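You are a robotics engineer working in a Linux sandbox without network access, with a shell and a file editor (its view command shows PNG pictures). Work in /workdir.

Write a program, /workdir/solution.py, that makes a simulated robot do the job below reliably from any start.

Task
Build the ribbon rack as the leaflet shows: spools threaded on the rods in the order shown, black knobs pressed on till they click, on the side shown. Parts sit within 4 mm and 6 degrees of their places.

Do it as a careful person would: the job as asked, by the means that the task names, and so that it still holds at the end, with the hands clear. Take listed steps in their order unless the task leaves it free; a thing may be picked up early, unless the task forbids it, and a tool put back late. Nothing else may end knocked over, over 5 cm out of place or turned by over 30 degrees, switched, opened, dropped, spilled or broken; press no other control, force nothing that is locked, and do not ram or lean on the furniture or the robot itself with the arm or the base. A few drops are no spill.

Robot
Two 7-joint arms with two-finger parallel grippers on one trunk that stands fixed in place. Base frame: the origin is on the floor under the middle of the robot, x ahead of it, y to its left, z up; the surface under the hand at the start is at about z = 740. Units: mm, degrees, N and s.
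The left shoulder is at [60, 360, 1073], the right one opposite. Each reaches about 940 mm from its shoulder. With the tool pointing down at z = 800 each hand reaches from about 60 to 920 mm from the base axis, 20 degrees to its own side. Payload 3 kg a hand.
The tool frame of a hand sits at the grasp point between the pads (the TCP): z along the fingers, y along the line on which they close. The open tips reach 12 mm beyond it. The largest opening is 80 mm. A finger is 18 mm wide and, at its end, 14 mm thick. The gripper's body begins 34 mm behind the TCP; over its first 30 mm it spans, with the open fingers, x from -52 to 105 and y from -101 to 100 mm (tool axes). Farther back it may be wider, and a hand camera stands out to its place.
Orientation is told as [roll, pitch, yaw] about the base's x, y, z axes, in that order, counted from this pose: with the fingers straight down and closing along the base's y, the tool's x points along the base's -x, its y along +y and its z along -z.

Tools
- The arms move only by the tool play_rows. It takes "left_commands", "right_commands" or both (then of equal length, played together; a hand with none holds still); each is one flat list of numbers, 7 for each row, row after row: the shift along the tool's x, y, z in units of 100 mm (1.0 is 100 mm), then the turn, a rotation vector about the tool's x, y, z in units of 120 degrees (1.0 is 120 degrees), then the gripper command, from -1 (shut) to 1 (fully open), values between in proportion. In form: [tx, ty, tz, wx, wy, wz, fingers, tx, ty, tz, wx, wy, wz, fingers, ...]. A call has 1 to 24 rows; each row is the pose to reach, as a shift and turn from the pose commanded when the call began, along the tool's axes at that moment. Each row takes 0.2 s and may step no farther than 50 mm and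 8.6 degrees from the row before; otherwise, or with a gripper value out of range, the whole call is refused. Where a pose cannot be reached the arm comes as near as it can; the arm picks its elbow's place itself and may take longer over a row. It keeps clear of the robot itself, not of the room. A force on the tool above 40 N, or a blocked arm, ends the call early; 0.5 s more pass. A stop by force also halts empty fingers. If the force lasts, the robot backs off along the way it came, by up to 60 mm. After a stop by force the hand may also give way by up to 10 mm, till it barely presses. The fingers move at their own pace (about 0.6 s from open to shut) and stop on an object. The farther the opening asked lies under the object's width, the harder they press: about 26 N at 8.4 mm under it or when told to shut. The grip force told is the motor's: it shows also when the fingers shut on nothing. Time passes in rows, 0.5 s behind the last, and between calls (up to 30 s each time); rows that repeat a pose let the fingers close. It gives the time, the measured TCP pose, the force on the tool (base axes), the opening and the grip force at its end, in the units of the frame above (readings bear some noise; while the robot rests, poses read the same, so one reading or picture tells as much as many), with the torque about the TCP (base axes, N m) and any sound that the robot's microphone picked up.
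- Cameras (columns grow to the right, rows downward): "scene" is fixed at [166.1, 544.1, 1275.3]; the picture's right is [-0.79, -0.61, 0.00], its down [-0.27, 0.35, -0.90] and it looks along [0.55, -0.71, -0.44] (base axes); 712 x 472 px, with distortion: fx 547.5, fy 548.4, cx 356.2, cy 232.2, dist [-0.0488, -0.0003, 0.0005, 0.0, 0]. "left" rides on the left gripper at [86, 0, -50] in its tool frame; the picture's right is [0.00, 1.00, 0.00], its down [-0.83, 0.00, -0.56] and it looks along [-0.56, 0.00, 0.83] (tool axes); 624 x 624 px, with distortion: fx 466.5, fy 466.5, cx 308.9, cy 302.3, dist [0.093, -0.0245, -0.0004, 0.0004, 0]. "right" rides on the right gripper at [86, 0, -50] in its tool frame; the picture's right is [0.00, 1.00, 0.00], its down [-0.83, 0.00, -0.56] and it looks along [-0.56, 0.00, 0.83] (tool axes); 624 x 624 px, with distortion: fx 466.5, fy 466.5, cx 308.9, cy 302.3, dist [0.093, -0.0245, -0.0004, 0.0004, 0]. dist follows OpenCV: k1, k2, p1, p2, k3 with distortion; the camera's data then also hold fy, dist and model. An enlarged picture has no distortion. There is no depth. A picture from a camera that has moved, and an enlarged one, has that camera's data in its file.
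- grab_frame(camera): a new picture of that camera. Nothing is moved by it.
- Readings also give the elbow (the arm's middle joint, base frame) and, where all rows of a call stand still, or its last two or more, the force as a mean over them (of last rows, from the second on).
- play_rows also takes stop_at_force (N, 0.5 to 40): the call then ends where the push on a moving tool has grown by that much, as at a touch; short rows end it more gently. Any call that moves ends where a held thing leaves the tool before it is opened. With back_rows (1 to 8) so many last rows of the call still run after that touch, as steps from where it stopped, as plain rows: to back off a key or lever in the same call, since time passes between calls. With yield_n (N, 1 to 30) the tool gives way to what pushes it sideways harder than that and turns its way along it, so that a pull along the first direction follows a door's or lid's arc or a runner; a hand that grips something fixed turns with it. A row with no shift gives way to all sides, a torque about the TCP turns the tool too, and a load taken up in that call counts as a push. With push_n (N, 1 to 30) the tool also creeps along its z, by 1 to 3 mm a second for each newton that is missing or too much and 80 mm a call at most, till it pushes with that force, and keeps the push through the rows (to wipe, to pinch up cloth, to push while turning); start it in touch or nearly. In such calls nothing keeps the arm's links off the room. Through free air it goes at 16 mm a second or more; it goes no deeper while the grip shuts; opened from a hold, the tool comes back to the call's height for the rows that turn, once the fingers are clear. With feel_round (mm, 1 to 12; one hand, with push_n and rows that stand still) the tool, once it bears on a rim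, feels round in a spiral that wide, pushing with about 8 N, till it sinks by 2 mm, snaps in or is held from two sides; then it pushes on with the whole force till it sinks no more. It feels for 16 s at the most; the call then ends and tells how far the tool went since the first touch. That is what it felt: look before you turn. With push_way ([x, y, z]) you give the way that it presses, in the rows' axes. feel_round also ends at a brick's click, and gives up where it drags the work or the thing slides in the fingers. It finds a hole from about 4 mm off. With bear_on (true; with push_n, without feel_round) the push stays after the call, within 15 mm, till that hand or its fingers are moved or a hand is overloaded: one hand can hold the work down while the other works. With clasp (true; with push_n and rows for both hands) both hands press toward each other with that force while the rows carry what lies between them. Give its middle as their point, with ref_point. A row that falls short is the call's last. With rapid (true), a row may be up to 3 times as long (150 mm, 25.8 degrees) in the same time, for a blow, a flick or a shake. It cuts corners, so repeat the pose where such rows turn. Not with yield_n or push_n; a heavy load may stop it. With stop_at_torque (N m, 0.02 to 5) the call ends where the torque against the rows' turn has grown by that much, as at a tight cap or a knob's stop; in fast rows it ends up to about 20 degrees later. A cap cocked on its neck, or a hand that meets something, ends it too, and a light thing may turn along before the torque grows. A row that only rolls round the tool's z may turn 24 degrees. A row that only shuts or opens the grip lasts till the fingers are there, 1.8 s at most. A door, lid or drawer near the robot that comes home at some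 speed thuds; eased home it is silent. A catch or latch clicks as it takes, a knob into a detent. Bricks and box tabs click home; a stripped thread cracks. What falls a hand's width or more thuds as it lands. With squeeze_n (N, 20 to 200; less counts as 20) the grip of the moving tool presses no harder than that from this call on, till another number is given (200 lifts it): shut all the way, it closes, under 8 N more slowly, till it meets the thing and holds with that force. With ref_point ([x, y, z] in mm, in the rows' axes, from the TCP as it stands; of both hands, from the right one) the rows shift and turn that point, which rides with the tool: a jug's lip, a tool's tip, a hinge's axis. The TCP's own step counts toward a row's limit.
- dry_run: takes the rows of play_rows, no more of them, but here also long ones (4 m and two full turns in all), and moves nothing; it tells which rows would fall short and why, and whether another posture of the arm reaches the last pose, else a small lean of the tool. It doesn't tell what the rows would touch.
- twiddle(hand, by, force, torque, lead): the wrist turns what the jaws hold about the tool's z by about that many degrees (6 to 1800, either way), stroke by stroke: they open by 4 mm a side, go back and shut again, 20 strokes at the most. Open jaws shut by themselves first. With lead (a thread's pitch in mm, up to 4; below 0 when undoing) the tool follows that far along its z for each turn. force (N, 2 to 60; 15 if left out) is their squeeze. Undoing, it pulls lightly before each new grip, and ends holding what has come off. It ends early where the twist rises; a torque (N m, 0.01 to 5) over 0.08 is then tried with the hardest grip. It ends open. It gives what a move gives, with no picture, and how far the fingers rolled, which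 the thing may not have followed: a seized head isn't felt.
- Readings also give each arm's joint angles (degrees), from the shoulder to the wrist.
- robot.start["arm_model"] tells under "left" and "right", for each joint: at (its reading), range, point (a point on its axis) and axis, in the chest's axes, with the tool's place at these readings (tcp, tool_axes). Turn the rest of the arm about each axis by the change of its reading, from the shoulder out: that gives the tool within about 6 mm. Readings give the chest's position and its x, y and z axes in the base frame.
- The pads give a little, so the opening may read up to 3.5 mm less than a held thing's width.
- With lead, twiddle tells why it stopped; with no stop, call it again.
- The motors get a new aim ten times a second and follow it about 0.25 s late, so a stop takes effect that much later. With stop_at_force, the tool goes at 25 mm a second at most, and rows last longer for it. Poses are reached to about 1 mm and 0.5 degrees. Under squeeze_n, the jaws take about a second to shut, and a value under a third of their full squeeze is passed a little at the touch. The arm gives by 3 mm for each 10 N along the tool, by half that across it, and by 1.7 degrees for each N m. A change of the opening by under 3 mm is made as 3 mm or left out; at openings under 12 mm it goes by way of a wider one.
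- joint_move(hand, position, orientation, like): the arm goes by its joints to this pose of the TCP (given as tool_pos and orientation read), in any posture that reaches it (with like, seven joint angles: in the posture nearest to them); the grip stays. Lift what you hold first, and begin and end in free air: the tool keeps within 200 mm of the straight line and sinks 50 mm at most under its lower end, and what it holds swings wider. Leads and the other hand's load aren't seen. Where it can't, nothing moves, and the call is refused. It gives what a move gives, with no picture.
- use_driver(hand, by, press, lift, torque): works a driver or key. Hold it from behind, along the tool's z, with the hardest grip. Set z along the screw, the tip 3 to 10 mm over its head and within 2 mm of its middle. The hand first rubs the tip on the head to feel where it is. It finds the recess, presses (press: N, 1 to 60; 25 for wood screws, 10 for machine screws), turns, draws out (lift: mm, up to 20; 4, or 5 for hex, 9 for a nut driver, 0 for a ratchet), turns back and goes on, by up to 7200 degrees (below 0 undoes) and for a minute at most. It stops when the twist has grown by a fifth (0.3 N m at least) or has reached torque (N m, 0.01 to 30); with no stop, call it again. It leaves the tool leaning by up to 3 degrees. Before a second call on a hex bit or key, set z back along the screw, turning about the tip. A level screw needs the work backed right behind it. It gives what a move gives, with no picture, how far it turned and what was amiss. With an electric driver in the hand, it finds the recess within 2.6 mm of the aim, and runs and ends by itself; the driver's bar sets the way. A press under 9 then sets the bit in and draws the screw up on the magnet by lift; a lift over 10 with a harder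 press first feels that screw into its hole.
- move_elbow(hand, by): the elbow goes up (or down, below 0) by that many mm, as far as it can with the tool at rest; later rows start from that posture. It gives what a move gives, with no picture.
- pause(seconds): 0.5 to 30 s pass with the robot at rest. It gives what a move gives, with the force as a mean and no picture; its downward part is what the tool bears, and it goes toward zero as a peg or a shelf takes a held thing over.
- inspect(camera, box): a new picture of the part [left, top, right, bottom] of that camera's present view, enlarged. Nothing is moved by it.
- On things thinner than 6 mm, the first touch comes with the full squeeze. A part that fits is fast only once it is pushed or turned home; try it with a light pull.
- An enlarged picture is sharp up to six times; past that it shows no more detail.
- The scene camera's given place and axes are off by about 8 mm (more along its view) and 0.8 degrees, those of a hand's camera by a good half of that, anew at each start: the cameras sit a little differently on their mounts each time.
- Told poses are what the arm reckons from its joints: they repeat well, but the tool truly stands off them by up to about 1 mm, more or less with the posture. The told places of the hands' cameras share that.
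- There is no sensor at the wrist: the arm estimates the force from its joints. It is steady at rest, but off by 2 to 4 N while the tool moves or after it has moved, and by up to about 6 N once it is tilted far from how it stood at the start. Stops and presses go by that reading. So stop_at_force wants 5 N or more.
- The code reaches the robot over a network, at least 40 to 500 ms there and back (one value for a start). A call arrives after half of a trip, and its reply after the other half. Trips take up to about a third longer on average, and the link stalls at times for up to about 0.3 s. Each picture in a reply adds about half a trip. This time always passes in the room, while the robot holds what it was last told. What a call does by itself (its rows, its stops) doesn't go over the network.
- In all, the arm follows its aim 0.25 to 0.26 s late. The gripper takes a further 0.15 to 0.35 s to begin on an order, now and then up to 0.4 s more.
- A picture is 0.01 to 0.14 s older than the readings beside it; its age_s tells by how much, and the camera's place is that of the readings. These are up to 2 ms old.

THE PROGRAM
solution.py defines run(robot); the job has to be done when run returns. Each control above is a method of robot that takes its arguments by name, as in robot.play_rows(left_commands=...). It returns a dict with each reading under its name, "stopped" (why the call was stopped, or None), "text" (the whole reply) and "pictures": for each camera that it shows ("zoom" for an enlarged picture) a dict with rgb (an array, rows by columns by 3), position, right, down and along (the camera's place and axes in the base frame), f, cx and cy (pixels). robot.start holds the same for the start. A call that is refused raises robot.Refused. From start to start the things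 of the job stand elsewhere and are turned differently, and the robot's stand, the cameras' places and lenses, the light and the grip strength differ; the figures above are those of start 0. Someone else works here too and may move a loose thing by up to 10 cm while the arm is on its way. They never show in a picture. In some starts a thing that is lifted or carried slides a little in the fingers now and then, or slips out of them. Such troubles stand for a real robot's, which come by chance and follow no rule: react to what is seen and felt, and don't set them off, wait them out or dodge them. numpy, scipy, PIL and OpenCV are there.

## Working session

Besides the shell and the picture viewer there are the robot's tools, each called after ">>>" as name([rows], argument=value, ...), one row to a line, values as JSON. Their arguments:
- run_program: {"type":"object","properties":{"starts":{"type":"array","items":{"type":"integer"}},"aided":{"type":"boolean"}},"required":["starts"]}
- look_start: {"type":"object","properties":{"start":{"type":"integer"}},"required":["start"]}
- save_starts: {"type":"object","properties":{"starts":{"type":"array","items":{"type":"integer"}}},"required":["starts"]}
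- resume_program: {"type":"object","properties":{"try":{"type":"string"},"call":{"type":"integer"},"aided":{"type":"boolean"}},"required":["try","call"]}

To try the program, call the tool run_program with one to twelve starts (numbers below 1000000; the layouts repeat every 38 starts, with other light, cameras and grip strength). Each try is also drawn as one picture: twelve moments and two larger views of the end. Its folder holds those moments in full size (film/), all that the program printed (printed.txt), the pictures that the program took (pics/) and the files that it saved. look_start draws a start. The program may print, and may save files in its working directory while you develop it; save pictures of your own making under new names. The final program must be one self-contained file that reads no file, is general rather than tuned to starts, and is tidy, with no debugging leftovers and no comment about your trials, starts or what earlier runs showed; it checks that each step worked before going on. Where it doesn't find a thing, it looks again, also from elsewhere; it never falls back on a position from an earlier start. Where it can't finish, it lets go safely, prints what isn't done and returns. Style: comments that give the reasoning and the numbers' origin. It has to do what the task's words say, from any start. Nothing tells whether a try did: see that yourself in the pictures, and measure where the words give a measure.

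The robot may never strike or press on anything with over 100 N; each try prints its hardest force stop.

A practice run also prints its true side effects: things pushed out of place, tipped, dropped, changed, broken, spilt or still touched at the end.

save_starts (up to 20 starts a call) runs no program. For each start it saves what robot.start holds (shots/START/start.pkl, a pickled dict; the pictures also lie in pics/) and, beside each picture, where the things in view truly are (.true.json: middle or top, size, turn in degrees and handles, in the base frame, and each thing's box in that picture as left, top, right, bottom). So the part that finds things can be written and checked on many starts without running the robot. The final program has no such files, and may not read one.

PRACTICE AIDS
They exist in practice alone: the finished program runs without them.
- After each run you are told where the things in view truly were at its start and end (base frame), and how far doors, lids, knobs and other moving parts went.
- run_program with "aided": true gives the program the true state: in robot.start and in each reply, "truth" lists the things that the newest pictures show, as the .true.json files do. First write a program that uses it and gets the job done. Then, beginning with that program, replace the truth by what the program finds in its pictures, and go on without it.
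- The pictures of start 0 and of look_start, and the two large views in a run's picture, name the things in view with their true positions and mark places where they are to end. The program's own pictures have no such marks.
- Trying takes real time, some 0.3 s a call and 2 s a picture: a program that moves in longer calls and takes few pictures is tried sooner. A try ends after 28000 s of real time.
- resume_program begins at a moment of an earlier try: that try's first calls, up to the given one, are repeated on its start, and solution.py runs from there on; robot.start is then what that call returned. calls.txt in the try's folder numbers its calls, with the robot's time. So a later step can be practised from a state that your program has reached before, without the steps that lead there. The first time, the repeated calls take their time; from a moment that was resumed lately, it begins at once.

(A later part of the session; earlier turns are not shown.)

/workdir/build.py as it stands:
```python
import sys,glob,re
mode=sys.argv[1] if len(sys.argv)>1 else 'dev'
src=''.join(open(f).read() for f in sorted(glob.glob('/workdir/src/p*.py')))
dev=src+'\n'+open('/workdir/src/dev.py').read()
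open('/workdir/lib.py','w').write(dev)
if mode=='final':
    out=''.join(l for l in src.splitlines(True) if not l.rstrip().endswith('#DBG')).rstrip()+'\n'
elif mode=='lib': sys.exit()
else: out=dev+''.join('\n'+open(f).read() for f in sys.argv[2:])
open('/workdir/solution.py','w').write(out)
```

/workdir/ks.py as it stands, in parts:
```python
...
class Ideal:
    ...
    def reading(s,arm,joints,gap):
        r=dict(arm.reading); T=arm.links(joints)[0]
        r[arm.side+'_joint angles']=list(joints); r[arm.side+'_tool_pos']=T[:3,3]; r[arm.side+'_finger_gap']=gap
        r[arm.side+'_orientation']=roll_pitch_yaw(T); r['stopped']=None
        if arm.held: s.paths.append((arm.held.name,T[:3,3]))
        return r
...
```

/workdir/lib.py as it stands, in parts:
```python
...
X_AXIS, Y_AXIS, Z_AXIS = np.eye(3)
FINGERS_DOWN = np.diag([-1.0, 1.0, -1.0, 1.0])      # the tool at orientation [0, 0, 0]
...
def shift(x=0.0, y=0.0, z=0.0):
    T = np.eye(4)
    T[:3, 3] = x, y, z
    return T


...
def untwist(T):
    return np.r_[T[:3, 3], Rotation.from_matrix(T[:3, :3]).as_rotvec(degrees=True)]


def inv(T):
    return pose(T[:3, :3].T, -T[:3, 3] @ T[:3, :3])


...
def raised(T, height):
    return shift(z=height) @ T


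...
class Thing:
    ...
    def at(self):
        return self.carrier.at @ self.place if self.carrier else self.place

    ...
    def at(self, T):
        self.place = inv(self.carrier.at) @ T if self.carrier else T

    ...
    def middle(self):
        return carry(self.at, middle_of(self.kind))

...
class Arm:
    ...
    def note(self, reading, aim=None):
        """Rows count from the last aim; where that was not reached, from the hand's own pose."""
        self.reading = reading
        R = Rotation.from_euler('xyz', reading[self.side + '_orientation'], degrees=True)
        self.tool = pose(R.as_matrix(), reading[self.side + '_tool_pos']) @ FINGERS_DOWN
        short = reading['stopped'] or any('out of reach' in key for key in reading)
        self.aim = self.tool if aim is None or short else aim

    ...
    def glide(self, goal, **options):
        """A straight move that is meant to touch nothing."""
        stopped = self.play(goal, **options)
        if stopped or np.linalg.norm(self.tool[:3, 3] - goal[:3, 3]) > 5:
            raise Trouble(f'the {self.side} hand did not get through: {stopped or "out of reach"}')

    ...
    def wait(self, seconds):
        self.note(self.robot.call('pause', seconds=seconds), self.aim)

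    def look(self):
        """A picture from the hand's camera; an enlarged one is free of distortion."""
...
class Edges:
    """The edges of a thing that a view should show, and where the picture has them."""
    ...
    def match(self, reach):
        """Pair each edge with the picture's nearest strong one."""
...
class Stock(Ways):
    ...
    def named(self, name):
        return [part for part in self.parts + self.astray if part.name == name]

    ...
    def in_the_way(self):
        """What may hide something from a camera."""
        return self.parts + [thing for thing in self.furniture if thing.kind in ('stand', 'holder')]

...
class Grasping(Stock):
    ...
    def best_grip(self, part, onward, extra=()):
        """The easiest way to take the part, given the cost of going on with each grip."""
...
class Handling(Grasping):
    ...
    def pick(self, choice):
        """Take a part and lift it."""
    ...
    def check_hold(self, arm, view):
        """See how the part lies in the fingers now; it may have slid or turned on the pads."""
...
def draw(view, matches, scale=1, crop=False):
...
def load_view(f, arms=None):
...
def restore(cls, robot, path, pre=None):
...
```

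```bash
cd /workdir; cat > x31.py <<'E'

def run(robot):
    w=restore(Builder,robot,'/workdir/runs/025_start12/state_12.pkl')
    for a in w.arms: a.note(robot.start)
    arm=w.arms[0]; arm.asked_gap=72; arm.glide(arm.tool@shift(z=-75),step=20)
    g=w.named('green')[0]
    w.pick(w.best_grip(g,lambda a,gr:0 if a is arm else np.inf))
    t0=arm.reading['t']; p0=g.place
    try:
        for k in range(20):
            for j in range(5):
                arm.glide(raised(arm.aim,60),step=20); arm.glide(raised(arm.aim,-60),step=20)
            arm.wait(8); w.check_hold(arm,arm.look())
            if k%4==3: print(round(arm.reading['t']-t0),untwist(g.place@inv(p0)).round(1))
    except Trouble as e: print(round(arm.reading['t']-t0),e)
E
python build.py dev x31.py; for r in runs/024_start* runs/025_start*; do echo $r $(grep -c "^pick" $r/log.txt) $(grep -E "^   hold" $r/log.txt | grep -v loaded | python -c "
import sys,re
for l in sys.stdin:
    v=[float(x) for x in re.findall(r'-?\d+\.?\d*',l.split('moved')[1])[:6]]
    if max(abs(v[0]),abs(v[2]))>2.5: print(l.split()[1],v[0],v[2],end='; ')
"); done
```

```text
runs/024_start0 18 knob 3.91 -1.63; knob 5.32 -1.74; knob -7.37 4.92; knob -2.06 2.73;
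runs/024_start2 14 knob 1.21 3.28;
runs/024_start3 5
runs/024_start5 19 blue 1.47 4.86;
runs/024_start6 19 blue -3.61 2.08; yellow -1.53 4.28;
runs/024_start7 15 blue -3.51 2.15; knob 2.8 -0.22;
runs/025_start0 20
runs/025_start12 11
runs/025_start21 21 teal -4.38 2.55;
runs/025_start3 14 blue -3.23 1.88;
```

>>> resume_program(try="025_start12", call=269)

```text
start 12: the program ran to its end; ended at 963 s after 251 calls; force stops 0; side effects: ribbon green spool is still touched; picture: runs/031_start12/film.png
truly, at the start (base frame, mm): ribbon rack base middle [767.0, 13.0, 758.0], turned 8.0 degrees; notched rack side middle [745.0, 148.0, 811.0], turned -90.0 degrees; cross rail middle [750.0, 200.0, 759.0], turned -2.0 degrees; ribbon rod middle [565.0, 120.0, 822.0], turned -90.0 degrees; small red ribbon spool middle [712.0, -248.0, 759.0], turned -90.0 degrees; small orange ribbon spool middle [712.0, 268.0, 759.0], turned -90.0 degrees; small yellow ribbon spool middle [615.0, -218.0, 759.0], turned 165.0 degrees; small green ribbon spool middle [548.0, 252.0, 759.0], turned 171.0 degrees; small teal ribbon spool middle [806.0, -248.0, 759.0], turned -90.0 degrees; notched rack side middle [745.0, -128.0, 811.0], turned -90.0 degrees; cross rail middle [750.0, -180.0, 759.0], turned 2.0 degrees; ribbon rod middle [565.0, -100.0, 822.0], turned -90.0 degrees; small blue ribbon spool middle [806.0, 268.0, 759.0], turned -90.0 degrees; small purple ribbon spool middle [670.0, -330.0, 759.0], turned -90.0 degrees; small pink ribbon spool middle [688.0, 357.0, 759.0], turned -5.0 degrees; small white ribbon spool middle [765.0, -330.0, 759.0], turned -90.0 degrees
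truly, at the end (base frame, mm): ribbon rack base middle [683.0, 11.0, 758.0], turned 1.0 degrees; cross rail middle [682.0, 88.0, 794.0], turned -179.0 degrees; ribbon rod middle [565.0, 120.0, 822.0], turned -90.0 degrees; small red ribbon spool middle [712.0, -248.0, 759.0], turned -90.0 degrees; small orange ribbon spool middle [712.0, 268.0, 759.0], turned -90.0 degrees; small yellow ribbon spool middle [615.0, -218.0, 759.0], turned 165.0 degrees; small green ribbon spool middle [548.0, 252.0, 795.0], turned 172.0 degrees; small teal ribbon spool middle [806.0, -248.0, 759.0], turned -90.0 degrees; notched rack side middle [620.0, 11.0, 815.0], turned -179.0 degrees; cross rail middle [683.0, -64.0, 874.0], turned 1.0 degrees; ribbon rod middle [565.0, -100.0, 822.0], turned -90.0 degrees; small blue ribbon spool middle [565.0, 120.0, 790.0], turned 90.0 degrees; small purple ribbon spool middle [565.0, 120.0, 810.0], turned -47.0 degrees; small pink ribbon spool middle [567.0, 120.0, 830.0], turned 145.0 degrees; small white ribbon spool middle [566.0, 120.0, 850.0], turned -136.0 degrees; small black ribbon spool middle [566.0, 120.0, 870.0], turned -30.0 degrees
92 [-0.1 -0.  -0.1  0.3  0.1 -0. ]
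182 [-0.1 -0.  -0.1  0.4  0.2 -0. ]
272 [-0.2 -0.  -0.1  0.5  0.4 -0. ]
363 [-0.2 -0.  -0.2  0.5  0.5 -0. ]
453 [-0.2 -0.  -0.2  0.6  0.6 -0. ]
```

```bash
cd /workdir; cat > x30.py <<'E'

VARS={32:(0,None,90),33:(0,20,0),34:(67,None,0),35:(-10.3,None,0),36:(30,None,0)}
def run(robot):
    DZ,SQ,TURN=VARS[int(_os.path.basename(_os.getcwd())[:3])]; print('variant',DZ,SQ,TURN)
    def show(r, tag):
        print(tag,round(r['t']-496),r['left_finger_gap'],r['left_grasp_force'],r.get('heard'),r['stopped'] and r['stopped'][:80])
        return r['stopped']
    r=robot.start
    def upv(r): return (Rotation.from_euler('xyz', r['left_orientation'], degrees=True).as_matrix()@FINGERS_DOWN[:3,:3]).T@Z_AXIS
    up=upv(r)
    def go(d,g=-1): return robot.play_rows(left_commands=sum(([*(up*k*d/3/100),0,0,0,g] for k in (1,2,3)),[]))
    if DZ: go(DZ,0.8)
    r=robot.play_rows(left_commands=[0]*6+[-1],**({'squeeze_n':SQ} if SQ else {}))
    r=go(100 if TURN else 35)
    if TURN: r=robot.play_rows(left_commands=sum(([0,0,0,0,0,k*TURN/6/120,-1] for k in range(1,7)),[])); up=upv(r)
    if show(r,'lift'): return
    for k in range(14):
        r=robot.play_rows(left_commands=sum(([*(up*0.2*(3-abs(j%6-3))),0,0,0,-1] for j in range(1,25)),[]))
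        for j in range(5):
            if not(r['stopped'] or r.get('heard')): r=robot.play_rows(left_commands=sum(([*(up*0.2*(3-abs(j%6-3))),0,0,0,-1] for j in range(1,25)),[]))
        if r['stopped'] or r.get('heard'): break
    show(r,'end')
E
python build.py dev x30.py
```

```text
(no output)
```

>>> resume_program(try="025_start12", call=269)

```text
start 12: the program ran to its end; ended at 951 s after 87 calls; force stops 0; side effects: ribbon pink spool is still touched; ribbon white spool is still touched; picture: runs/032_start12/film.png
truly, at the start (base frame, mm): ribbon rack base middle [767.0, 13.0, 758.0], turned 8.0 degrees; notched rack side middle [745.0, 148.0, 811.0], turned -90.0 degrees; cross rail middle [750.0, 200.0, 759.0], turned -2.0 degrees; ribbon rod middle [565.0, 120.0, 822.0], turned -90.0 degrees; small red ribbon spool middle [712.0, -248.0, 759.0], turned -90.0 degrees; small orange ribbon spool middle [712.0, 268.0, 759.0], turned -90.0 degrees; small yellow ribbon spool middle [615.0, -218.0, 759.0], turned 165.0 degrees; small green ribbon spool middle [548.0, 252.0, 759.0], turned 171.0 degrees; small teal ribbon spool middle [806.0, -248.0, 759.0], turned -90.0 degrees; notched rack side middle [745.0, -128.0, 811.0], turned -90.0 degrees; cross rail middle [750.0, -180.0, 759.0], turned 2.0 degrees; ribbon rod middle [565.0, -100.0, 822.0], turned -90.0 degrees; small blue ribbon spool middle [806.0, 268.0, 759.0], turned -90.0 degrees; small purple ribbon spool middle [670.0, -330.0, 759.0], turned -90.0 degrees; small pink ribbon spool middle [688.0, 357.0, 759.0], turned -5.0 degrees; small white ribbon spool middle [765.0, -330.0, 759.0], turned -90.0 degrees
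truly, at the end (base frame, mm): ribbon rack base middle [683.0, 11.0, 758.0], turned 1.0 degrees; notched rack side middle [745.0, 13.0, 815.0], turned -179.0 degrees; cross rail middle [682.0, 88.0, 794.0], turned -179.0 degrees; ribbon rod middle [585.0, 108.0, 940.0], turned -122.0 degrees; small red ribbon spool middle [712.0, -248.0, 759.0], turned -90.0 degrees; small orange ribbon spool middle [712.0, 268.0, 759.0], turned -90.0 degrees; small yellow ribbon spool middle [615.0, -218.0, 759.0], turned 165.0 degrees; small green ribbon spool middle [548.0, 252.0, 759.0], turned 171.0 degrees; small teal ribbon spool middle [806.0, -248.0, 759.0], turned -90.0 degrees; notched rack side middle [620.0, 11.0, 815.0], turned -179.0 degrees; cross rail middle [683.0, -64.0, 874.0], turned 1.0 degrees; ribbon rod middle [565.0, -100.0, 822.0], turned -90.0 degrees; small blue ribbon spool middle [612.0, 91.0, 938.0], turned 58.0 degrees; small purple ribbon spool middle [595.0, 102.0, 938.0], turned -124.0 degrees; small pink ribbon spool middle [575.0, 114.0, 941.0], turned 56.0 degrees; small white ribbon spool middle [558.0, 125.0, 941.0], turned -122.0 degrees
variant 0 None 90
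lift 3 55.0 28.2 None None
end 455 55.0 27.8 None None
```

>>> resume_program(try="025_start12", call=269)

```text
start 12: the program ran to its end; ended at 607 s after 23 calls; force stops 0; side effects: ribbon rod on the floor; ribbon blue spool on the floor; ribbon purple spool on the floor; ribbon pink spool on the floor; ribbon white spool on the floor; ribbon knob on the floor; picture: runs/033_start12/film.png
truly, at the start (base frame, mm): ribbon rack base middle [767.0, 13.0, 758.0], turned 8.0 degrees; notched rack side middle [745.0, 148.0, 811.0], turned -90.0 degrees; cross rail middle [750.0, 200.0, 759.0], turned -2.0 degrees; ribbon rod middle [565.0, 120.0, 822.0], turned -90.0 degrees; small red ribbon spool middle [712.0, -248.0, 759.0], turned -90.0 degrees; small orange ribbon spool middle [712.0, 268.0, 759.0], turned -90.0 degrees; small yellow ribbon spool middle [615.0, -218.0, 759.0], turned 165.0 degrees; small green ribbon spool middle [548.0, 252.0, 759.0], turned 171.0 degrees; small teal ribbon spool middle [806.0, -248.0, 759.0], turned -90.0 degrees; notched rack side middle [745.0, -128.0, 811.0], turned -90.0 degrees; cross rail middle [750.0, -180.0, 759.0], turned 2.0 degrees; ribbon rod middle [565.0, -100.0, 822.0], turned -90.0 degrees; small blue ribbon spool middle [806.0, 268.0, 759.0], turned -90.0 degrees; small purple ribbon spool middle [670.0, -330.0, 759.0], turned -90.0 degrees; small pink ribbon spool middle [688.0, 357.0, 759.0], turned -5.0 degrees; small white ribbon spool middle [765.0, -330.0, 759.0], turned -90.0 degrees
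truly, at the end (base frame, mm): ribbon rack base middle [683.0, 11.0, 758.0], turned 1.0 degrees; notched rack side middle [745.0, 13.0, 815.0], turned -179.0 degrees; cross rail middle [682.0, 88.0, 794.0], turned -179.0 degrees; ribbon rod middle [-1550.0, -842.0, 502.0], turned -99.0 degrees; small red ribbon spool middle [712.0, -248.0, 759.0], turned -90.0 degrees; small orange ribbon spool middle [712.0, 268.0, 759.0], turned -90.0 degrees; small yellow ribbon spool middle [615.0, -218.0, 759.0], turned 165.0 degrees; small green ribbon spool middle [548.0, 252.0, 759.0], turned 171.0 degrees; small teal ribbon spool middle [806.0, -248.0, 759.0], turned -90.0 degrees; notched rack side middle [620.0, 11.0, 815.0], turned -179.0 degrees; cross rail middle [683.0, -64.0, 874.0], turned 1.0 degrees; ribbon rod middle [565.0, -100.0, 822.0], turned -90.0 degrees; small blue ribbon spool middle [-1521.0, -851.0, 493.0], turned -108.0 degrees; small purple ribbon spool middle [-1176.0, -2361.0, 1857.0], turned -175.0 degrees; small pink ribbon spool middle [-1607.0, -836.0, 501.0], turned -96.0 degrees; small white ribbon spool middle [-169.0, -553.0, 873.0], turned 28.0 degrees
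variant 0 20 0
lift 1 55.0 16.4 None None
end 111 42.1 0.1 pop, thud, thud, thud, thud stopped in row 8 (right hand): the arm was blocked; the commanded pose is now th
```

>>> resume_program(try="025_start12", call=269)

```text
start 12: the program ran to its end; ended at 951 s after 87 calls; force stops 0; side effects: ribbon knob is still touched; picture: runs/034_start12/film.png
truly, at the start (base frame, mm): ribbon rack base middle [767.0, 13.0, 758.0], turned 8.0 degrees; notched rack side middle [745.0, 148.0, 811.0], turned -90.0 degrees; cross rail middle [750.0, 200.0, 759.0], turned -2.0 degrees; ribbon rod middle [565.0, 120.0, 822.0], turned -90.0 degrees; small red ribbon spool middle [712.0, -248.0, 759.0], turned -90.0 degrees; small orange ribbon spool middle [712.0, 268.0, 759.0], turned -90.0 degrees; small yellow ribbon spool middle [615.0, -218.0, 759.0], turned 165.0 degrees; small green ribbon spool middle [548.0, 252.0, 759.0], turned 171.0 degrees; small teal ribbon spool middle [806.0, -248.0, 759.0], turned -90.0 degrees; notched rack side middle [745.0, -128.0, 811.0], turned -90.0 degrees; cross rail middle [750.0, -180.0, 759.0], turned 2.0 degrees; ribbon rod middle [565.0, -100.0, 822.0], turned -90.0 degrees; small blue ribbon spool middle [806.0, 268.0, 759.0], turned -90.0 degrees; small purple ribbon spool middle [670.0, -330.0, 759.0], turned -90.0 degrees; small pink ribbon spool middle [688.0, 357.0, 759.0], turned -5.0 degrees; small white ribbon spool middle [765.0, -330.0, 759.0], turned -90.0 degrees
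truly, at the end (base frame, mm): ribbon rack base middle [683.0, 11.0, 758.0], turned 1.0 degrees; notched rack side middle [745.0, 13.0, 815.0], turned -179.0 degrees; cross rail middle [682.0, 88.0, 794.0], turned -179.0 degrees; ribbon rod middle [566.0, 120.0, 856.0], turned -90.0 degrees; small red ribbon spool middle [712.0, -248.0, 759.0], turned -90.0 degrees; small orange ribbon spool middle [712.0, 268.0, 759.0], turned -90.0 degrees; small yellow ribbon spool middle [615.0, -218.0, 759.0], turned 165.0 degrees; small green ribbon spool middle [548.0, 252.0, 759.0], turned 171.0 degrees; small teal ribbon spool middle [806.0, -248.0, 759.0], turned -90.0 degrees; notched rack side middle [620.0, 11.0, 815.0], turned -179.0 degrees; cross rail middle [683.0, -64.0, 874.0], turned 1.0 degrees; ribbon rod middle [565.0, -100.0, 822.0], turned -90.0 degrees; small blue ribbon spool middle [565.0, 121.0, 825.0], turned 89.0 degrees; small purple ribbon spool middle [566.0, 121.0, 845.0], turned -47.0 degrees; small pink ribbon spool middle [567.0, 120.0, 865.0], turned 145.0 degrees; small white ribbon spool middle [566.0, 120.0, 885.0], turned -136.0 degrees
variant 67 None 0
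lift 2 22.6 28.2 None None
end 455 22.6 27.9 None None
```

>>> resume_program(try="025_start12", call=269)

```text
start 12: the program ran to its end; ended at 500 s after 4 calls; force stops 1, the hardest at 170 N; side effects: ribbon rod on the floor; ribbon blue spool on the floor; ribbon purple spool on the floor; ribbon pink spool on the floor; ribbon white spool on the floor; ribbon knob on the floor; picture: runs/035_start12/film.png
truly, at the start (base frame, mm): ribbon rack base middle [767.0, 13.0, 758.0], turned 8.0 degrees; notched rack side middle [745.0, 148.0, 811.0], turned -90.0 degrees; cross rail middle [750.0, 200.0, 759.0], turned -2.0 degrees; ribbon rod middle [565.0, 120.0, 822.0], turned -90.0 degrees; small red ribbon spool middle [712.0, -248.0, 759.0], turned -90.0 degrees; small orange ribbon spool middle [712.0, 268.0, 759.0], turned -90.0 degrees; small yellow ribbon spool middle [615.0, -218.0, 759.0], turned 165.0 degrees; small green ribbon spool middle [548.0, 252.0, 759.0], turned 171.0 degrees; small teal ribbon spool middle [806.0, -248.0, 759.0], turned -90.0 degrees; notched rack side middle [745.0, -128.0, 811.0], turned -90.0 degrees; cross rail middle [750.0, -180.0, 759.0], turned 2.0 degrees; ribbon rod middle [565.0, -100.0, 822.0], turned -90.0 degrees; small blue ribbon spool middle [806.0, 268.0, 759.0], turned -90.0 degrees; small purple ribbon spool middle [670.0, -330.0, 759.0], turned -90.0 degrees; small pink ribbon spool middle [688.0, 357.0, 759.0], turned -5.0 degrees; small white ribbon spool middle [765.0, -330.0, 759.0], turned -90.0 degrees
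truly, at the end (base frame, mm): ribbon rack base middle [683.0, 11.0, 758.0], turned 1.0 degrees; notched rack side middle [745.0, 13.0, 815.0], turned -179.0 degrees; cross rail middle [682.0, 88.0, 794.0], turned -179.0 degrees; ribbon rod middle [-940.0, -1015.0, 1899.0], turned -49.0 degrees; small red ribbon spool middle [712.0, -248.0, 759.0], turned -90.0 degrees; small orange ribbon spool middle [712.0, 268.0, 759.0], turned -90.0 degrees; small yellow ribbon spool middle [615.0, -218.0, 759.0], turned 165.0 degrees; small green ribbon spool middle [548.0, 252.0, 759.0], turned 171.0 degrees; small teal ribbon spool middle [806.0, -248.0, 759.0], turned -90.0 degrees; notched rack side middle [620.0, 11.0, 815.0], turned -179.0 degrees; cross rail middle [683.0, -64.0, 874.0], turned 1.0 degrees; ribbon rod middle [564.0, -87.0, 823.0], turned -100.0 degrees; small blue ribbon spool middle [-342.0, -599.0, 707.0], turned 8.0 degrees; small purple ribbon spool middle [-1753.0, -1295.0, 754.0], turned -6.0 degrees; small pink ribbon spool middle [-201.0, -2881.0, 556.0], turned 8.0 degrees; small white ribbon spool middle [-80.0, -1871.0, 1238.0], turned -164.0 degrees
variant -10.3 None 0
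lift 2 55.0 28.0 None None
end 4 53.8 0.1 pop, thud, thud, thud, thud stopped in row 5 (left hand): the force on the tool passed its limit at 170 N (t
```

>>> resume_program(try="025_start12", call=269)

```text
start 12: the program ran to its end; ended at 950 s after 87 calls; force stops 0; side effects: ribbon black spool is still touched; picture: runs/036_start12/film.png
truly, at the start (base frame, mm): ribbon rack base middle [767.0, 13.0, 758.0], turned 8.0 degrees; notched rack side middle [745.0, 148.0, 811.0], turned -90.0 degrees; cross rail middle [750.0, 200.0, 759.0], turned -2.0 degrees; ribbon rod middle [565.0, 120.0, 822.0], turned -90.0 degrees; small red ribbon spool middle [712.0, -248.0, 759.0], turned -90.0 degrees; small orange ribbon spool middle [712.0, 268.0, 759.0], turned -90.0 degrees; small yellow ribbon spool middle [615.0, -218.0, 759.0], turned 165.0 degrees; small green ribbon spool middle [548.0, 252.0, 759.0], turned 171.0 degrees; small teal ribbon spool middle [806.0, -248.0, 759.0], turned -90.0 degrees; notched rack side middle [745.0, -128.0, 811.0], turned -90.0 degrees; cross rail middle [750.0, -180.0, 759.0], turned 2.0 degrees; ribbon rod middle [565.0, -100.0, 822.0], turned -90.0 degrees; small blue ribbon spool middle [806.0, 268.0, 759.0], turned -90.0 degrees; small purple ribbon spool middle [670.0, -330.0, 759.0], turned -90.0 degrees; small pink ribbon spool middle [688.0, 357.0, 759.0], turned -5.0 degrees; small white ribbon spool middle [765.0, -330.0, 759.0], turned -90.0 degrees
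truly, at the end (base frame, mm): ribbon rack base middle [683.0, 11.0, 758.0], turned 1.0 degrees; notched rack side middle [745.0, 13.0, 815.0], turned -179.0 degrees; cross rail middle [682.0, 88.0, 794.0], turned -179.0 degrees; ribbon rod middle [567.0, 121.0, 851.0], turned 176.0 degrees; small red ribbon spool middle [712.0, -248.0, 759.0], turned -90.0 degrees; small orange ribbon spool middle [712.0, 268.0, 759.0], turned -90.0 degrees; small yellow ribbon spool middle [615.0, -218.0, 759.0], turned 165.0 degrees; small green ribbon spool middle [548.0, 252.0, 759.0], turned 171.0 degrees; small teal ribbon spool middle [806.0, -248.0, 759.0], turned -90.0 degrees; notched rack side middle [620.0, 11.0, 815.0], turned -179.0 degrees; cross rail middle [683.0, -64.0, 874.0], turned 1.0 degrees; ribbon rod middle [565.0, -100.0, 822.0], turned -90.0 degrees; small blue ribbon spool middle [568.0, 123.0, 819.0], turned -164.0 degrees; small purple ribbon spool middle [568.0, 121.0, 839.0], turned 66.0 degrees; small pink ribbon spool middle [567.0, 119.0, 859.0], turned -105.0 degrees; small white ribbon spool middle [565.0, 117.0, 879.0], turned -66.0 degrees
variant 30 None 0
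lift 2 55.0 28.0 None None
end 454 55.0 25.4 None None
```

```bash
cd /workdir; sed -i 's/^VARS=.*/VARS={37:(20,None,0),38:(20,None,90),39:(19,None,50)}/' x30.py; cat >> x30.py <<'E'
    r=robot.grab_frame(camera='scene'); print([(t['name'][-12:],t['centre'],t['tilt']) for t in r.get('truth') or [] if t['centre'][2]>840 and t['centre'][0]<660 and t['centre'][1]>50], r['left_force'], r['left_tool_pos'])
E
python build.py dev x30.py
```

```text
(no output)
```

>>> resume_program(try="025_start12", call=269)

```text
start 12: the program crashed; ended at 652 s after 33 calls; force stops 1, the hardest at 40 N; side effects: ribbon rod on the floor; ribbon knob on the floor; ribbon blue spool on the floor; ribbon pink spool on the floor; ribbon white spool on the floor; ribbon black spool on the floor; picture: runs/037_start12/film.png
truly, at the start (base frame, mm): ribbon rack base middle [767.0, 13.0, 758.0], turned 8.0 degrees; notched rack side middle [745.0, 148.0, 811.0], turned -90.0 degrees; cross rail middle [750.0, 200.0, 759.0], turned -2.0 degrees; ribbon rod middle [565.0, 120.0, 822.0], turned -90.0 degrees; small red ribbon spool middle [712.0, -248.0, 759.0], turned -90.0 degrees; small orange ribbon spool middle [712.0, 268.0, 759.0], turned -90.0 degrees; small yellow ribbon spool middle [615.0, -218.0, 759.0], turned 165.0 degrees; small green ribbon spool middle [548.0, 252.0, 759.0], turned 171.0 degrees; small teal ribbon spool middle [806.0, -248.0, 759.0], turned -90.0 degrees; notched rack side middle [745.0, -128.0, 811.0], turned -90.0 degrees; cross rail middle [750.0, -180.0, 759.0], turned 2.0 degrees; ribbon rod middle [565.0, -100.0, 822.0], turned -90.0 degrees; small blue ribbon spool middle [806.0, 268.0, 759.0], turned -90.0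 degrees; small purple ribbon spool middle [670.0, -330.0, 759.0], turned -90.0 degrees; small pink ribbon spool middle [688.0, 357.0, 759.0], turned -5.0 degrees; small white ribbon spool middle [765.0, -330.0, 759.0], turned -90.0 degrees
truly, at the end (base frame, mm): ribbon rack base middle [685.0, 12.0, 758.0], turned 1.0 degrees; notched rack side middle [748.0, 13.0, 816.0], turned -179.0 degrees; cross rail middle [685.0, 88.0, 794.0], turned -179.0 degrees; ribbon rod middle [-2848.0, -2381.0, 79.0], turned 174.0 degrees; small red ribbon spool middle [712.0, -248.0, 759.0], turned -90.0 degrees; small orange ribbon spool middle [712.0, 268.0, 759.0], turned -90.0 degrees; small yellow ribbon spool middle [615.0, -218.0, 759.0], turned 165.0 degrees; small green ribbon spool middle [548.0, 252.0, 759.0], turned 171.0 degrees; small teal ribbon spool middle [806.0, -248.0, 759.0], turned -90.0 degrees; notched rack side middle [623.0, 11.0, 816.0], turned -179.0 degrees; cross rail middle [687.0, -64.0, 874.0], turned 0.0 degrees; ribbon rod middle [565.0, -100.0, 822.0], turned -89.0 degrees; small blue ribbon spool middle [-2479.0, -1547.0, 785.0], turned 125.0 degrees; small purple ribbon spool middle [693.0, -308.0, 1292.0], turned 160.0 degrees; small pink ribbon spool middle [369.0, -170.0, 17.0], turned -74.0 degrees; small white ribbon spool middle [461.0, 13.0, 49.0], turned 69.0 degrees
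variant 20 None 0
lift 2 55.0 28.0 None None
end 156 17.9 0.1 pop, thud, thud, thud, thud stopped in row 16 (left hand): the force on the tool passed its limit at 40 N (t
Traceback (most recent call last):
  File "solution.py", line 2640, in run
    r=robot.grab_frame(camera='scene'); print([(t['name'][-12:],t['centre'],t['tilt']) for t in r.get('truth') or [] if t['centre'][2]>840 and t['centre'][0]<660 and t['centre'][1]>50], r['left_force'], r['left_tool_pos'])
                                                                                                                                                                                          ~^^^^^^^^^^^^^^
KeyError: 'left_force'
```

>>> resume_program(try="025_start12", call=269, aided=true)

```text
start 12: the program crashed; ended at 954 s after 89 calls; force stops 0; side effects: ribbon white spool is still touched; ribbon black spool is still touched; picture: runs/038_start12/film.png
truly, at the start (base frame, mm): ribbon rack base middle [767.0, 13.0, 758.0], turned 8.0 degrees; notched rack side middle [745.0, 148.0, 811.0], turned -90.0 degrees; cross rail middle [750.0, 200.0, 759.0], turned -2.0 degrees; ribbon rod middle [565.0, 120.0, 822.0], turned -90.0 degrees; small red ribbon spool middle [712.0, -248.0, 759.0], turned -90.0 degrees; small orange ribbon spool middle [712.0, 268.0, 759.0], turned -90.0 degrees; small yellow ribbon spool middle [615.0, -218.0, 759.0], turned 165.0 degrees; small green ribbon spool middle [548.0, 252.0, 759.0], turned 171.0 degrees; small teal ribbon spool middle [806.0, -248.0, 759.0], turned -90.0 degrees; notched rack side middle [745.0, -128.0, 811.0], turned -90.0 degrees; cross rail middle [750.0, -180.0, 759.0], turned 2.0 degrees; ribbon rod middle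 [565.0, -100.0, 822.0], turned -90.0 degrees; small blue ribbon spool middle [806.0, 268.0, 759.0], turned -90.0 degrees; small purple ribbon spool middle [670.0, -330.0, 759.0], turned -90.0 degrees; small pink ribbon spool middle [688.0, 357.0, 759.0], turned -5.0 degrees; small white ribbon spool middle [765.0, -330.0, 759.0], turned -90.0 degrees
truly, at the end (base frame, mm): ribbon rack base middle [683.0, 11.0, 758.0], turned 1.0 degrees; notched rack side middle [745.0, 13.0, 815.0], turned -179.0 degrees; cross rail middle [682.0, 88.0, 794.0], turned -179.0 degrees; ribbon rod middle [602.0, 98.0, 956.0], turned -117.0 degrees; small red ribbon spool middle [712.0, -248.0, 759.0], turned -90.0 degrees; small orange ribbon spool middle [712.0, 268.0, 759.0], turned -90.0 degrees; small yellow ribbon spool middle [615.0, -218.0, 759.0], turned 165.0 degrees; small green ribbon spool middle [548.0, 252.0, 759.0], turned 171.0 degrees; small teal ribbon spool middle [806.0, -248.0, 759.0], turned -90.0 degrees; notched rack side middle [620.0, 11.0, 815.0], turned -179.0 degrees; cross rail middle [683.0, -64.0, 874.0], turned 1.0 degrees; ribbon rod middle [565.0, -100.0, 822.0], turned -90.0 degrees; small blue ribbon spool middle [629.0, 82.0, 951.0], turned 63.0 degrees; small purple ribbon spool middle [612.0, 92.0, 953.0], turned -100.0 degrees; small pink ribbon spool middle [595.0, 103.0, 955.0], turned 116.0 degrees; small white ribbon spool middle [578.0, 112.0, 961.0], turned -122.0 degrees
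variant 20 None 90
lift 5 55.0 27.8 None None
end 458 55.0 27.5 None None
Traceback (most recent call last):
  File "solution.py", line 2640, in run
    r=robot.grab_frame(camera='scene'); print([(t['name'][-12:],t['centre'],t['tilt']) for t in r.get('truth') or [] if t['centre'][2]>840 and t['centre'][0]<660 and t['centre'][1]>50], r['left_force'], r['left_tool_pos'])
                                                                                                                                                                                          ~^^^^^^^^^^^^^^
KeyError: 'left_force'
```

>>> resume_program(try="025_start12", call=269, aided=true)

```text
start 12: the program crashed; ended at 952 s after 89 calls; force stops 0; side effects: ribbon white spool is still touched; ribbon black spool is still touched; picture: runs/039_start12/film.png
truly, at the start (base frame, mm): ribbon rack base middle [767.0, 13.0, 758.0], turned 8.0 degrees; notched rack side middle [745.0, 148.0, 811.0], turned -90.0 degrees; cross rail middle [750.0, 200.0, 759.0], turned -2.0 degrees; ribbon rod middle [565.0, 120.0, 822.0], turned -90.0 degrees; small red ribbon spool middle [712.0, -248.0, 759.0], turned -90.0 degrees; small orange ribbon spool middle [712.0, 268.0, 759.0], turned -90.0 degrees; small yellow ribbon spool middle [615.0, -218.0, 759.0], turned 165.0 degrees; small green ribbon spool middle [548.0, 252.0, 759.0], turned 171.0 degrees; small teal ribbon spool middle [806.0, -248.0, 759.0], turned -90.0 degrees; notched rack side middle [745.0, -128.0, 811.0], turned -90.0 degrees; cross rail middle [750.0, -180.0, 759.0], turned 2.0 degrees; ribbon rod middle [565.0, -100.0, 822.0], turned -90.0 degrees; small blue ribbon spool middle [806.0, 268.0, 759.0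], turned -90.0 degrees; small purple ribbon spool middle [670.0, -330.0, 759.0], turned -90.0 degrees; small pink ribbon spool middle [688.0, 357.0, 759.0], turned -5.0 degrees; small white ribbon spool middle [765.0, -330.0, 759.0], turned -90.0 degrees
truly, at the end (base frame, mm): ribbon rack base middle [683.0, 11.0, 758.0], turned 1.0 degrees; notched rack side middle [745.0, 13.0, 815.0], turned -179.0 degrees; cross rail middle [682.0, 88.0, 794.0], turned -179.0 degrees; ribbon rod middle [589.0, 105.0, 930.0], turned -98.0 degrees; small red ribbon spool middle [712.0, -248.0, 759.0], turned -90.0 degrees; small orange ribbon spool middle [712.0, 268.0, 759.0], turned -90.0 degrees; small yellow ribbon spool middle [615.0, -218.0, 759.0], turned 165.0 degrees; small green ribbon spool middle [548.0, 252.0, 759.0], turned 171.0 degrees; small teal ribbon spool middle [806.0, -248.0, 759.0], turned -90.0 degrees; notched rack side middle [620.0, 11.0, 815.0], turned -179.0 degrees; cross rail middle [683.0, -64.0, 874.0], turned 1.0 degrees; ribbon rod middle [565.0, -100.0, 822.0], turned -90.0 degrees; small blue ribbon spool middle [607.0, 93.0, 907.0], turned 82.0 degrees; small purple ribbon spool middle [595.0, 101.0, 921.0], turned -52.0 degrees; small pink ribbon spool middle [584.0, 108.0, 935.0], turned 144.0 degrees; small white ribbon spool middle [574.0, 115.0, 952.0], turned -133.0 degrees
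variant 19 None 50
lift 4 55.0 28.1 None None
end 456 55.0 27.4 None None
Traceback (most recent call last):
  File "solution.py", line 2640, in run
    r=robot.grab_frame(camera='scene'); print([(t['name'][-12:],t['centre'],t['tilt']) for t in r.get('truth') or [] if t['centre'][2]>840 and t['centre'][0]<660 and t['centre'][1]>50], r['left_force'], r['left_tool_pos'])
                                                                                                                                                                                          ~^^^^^^^^^^^^^^
KeyError: 'left_force'
```

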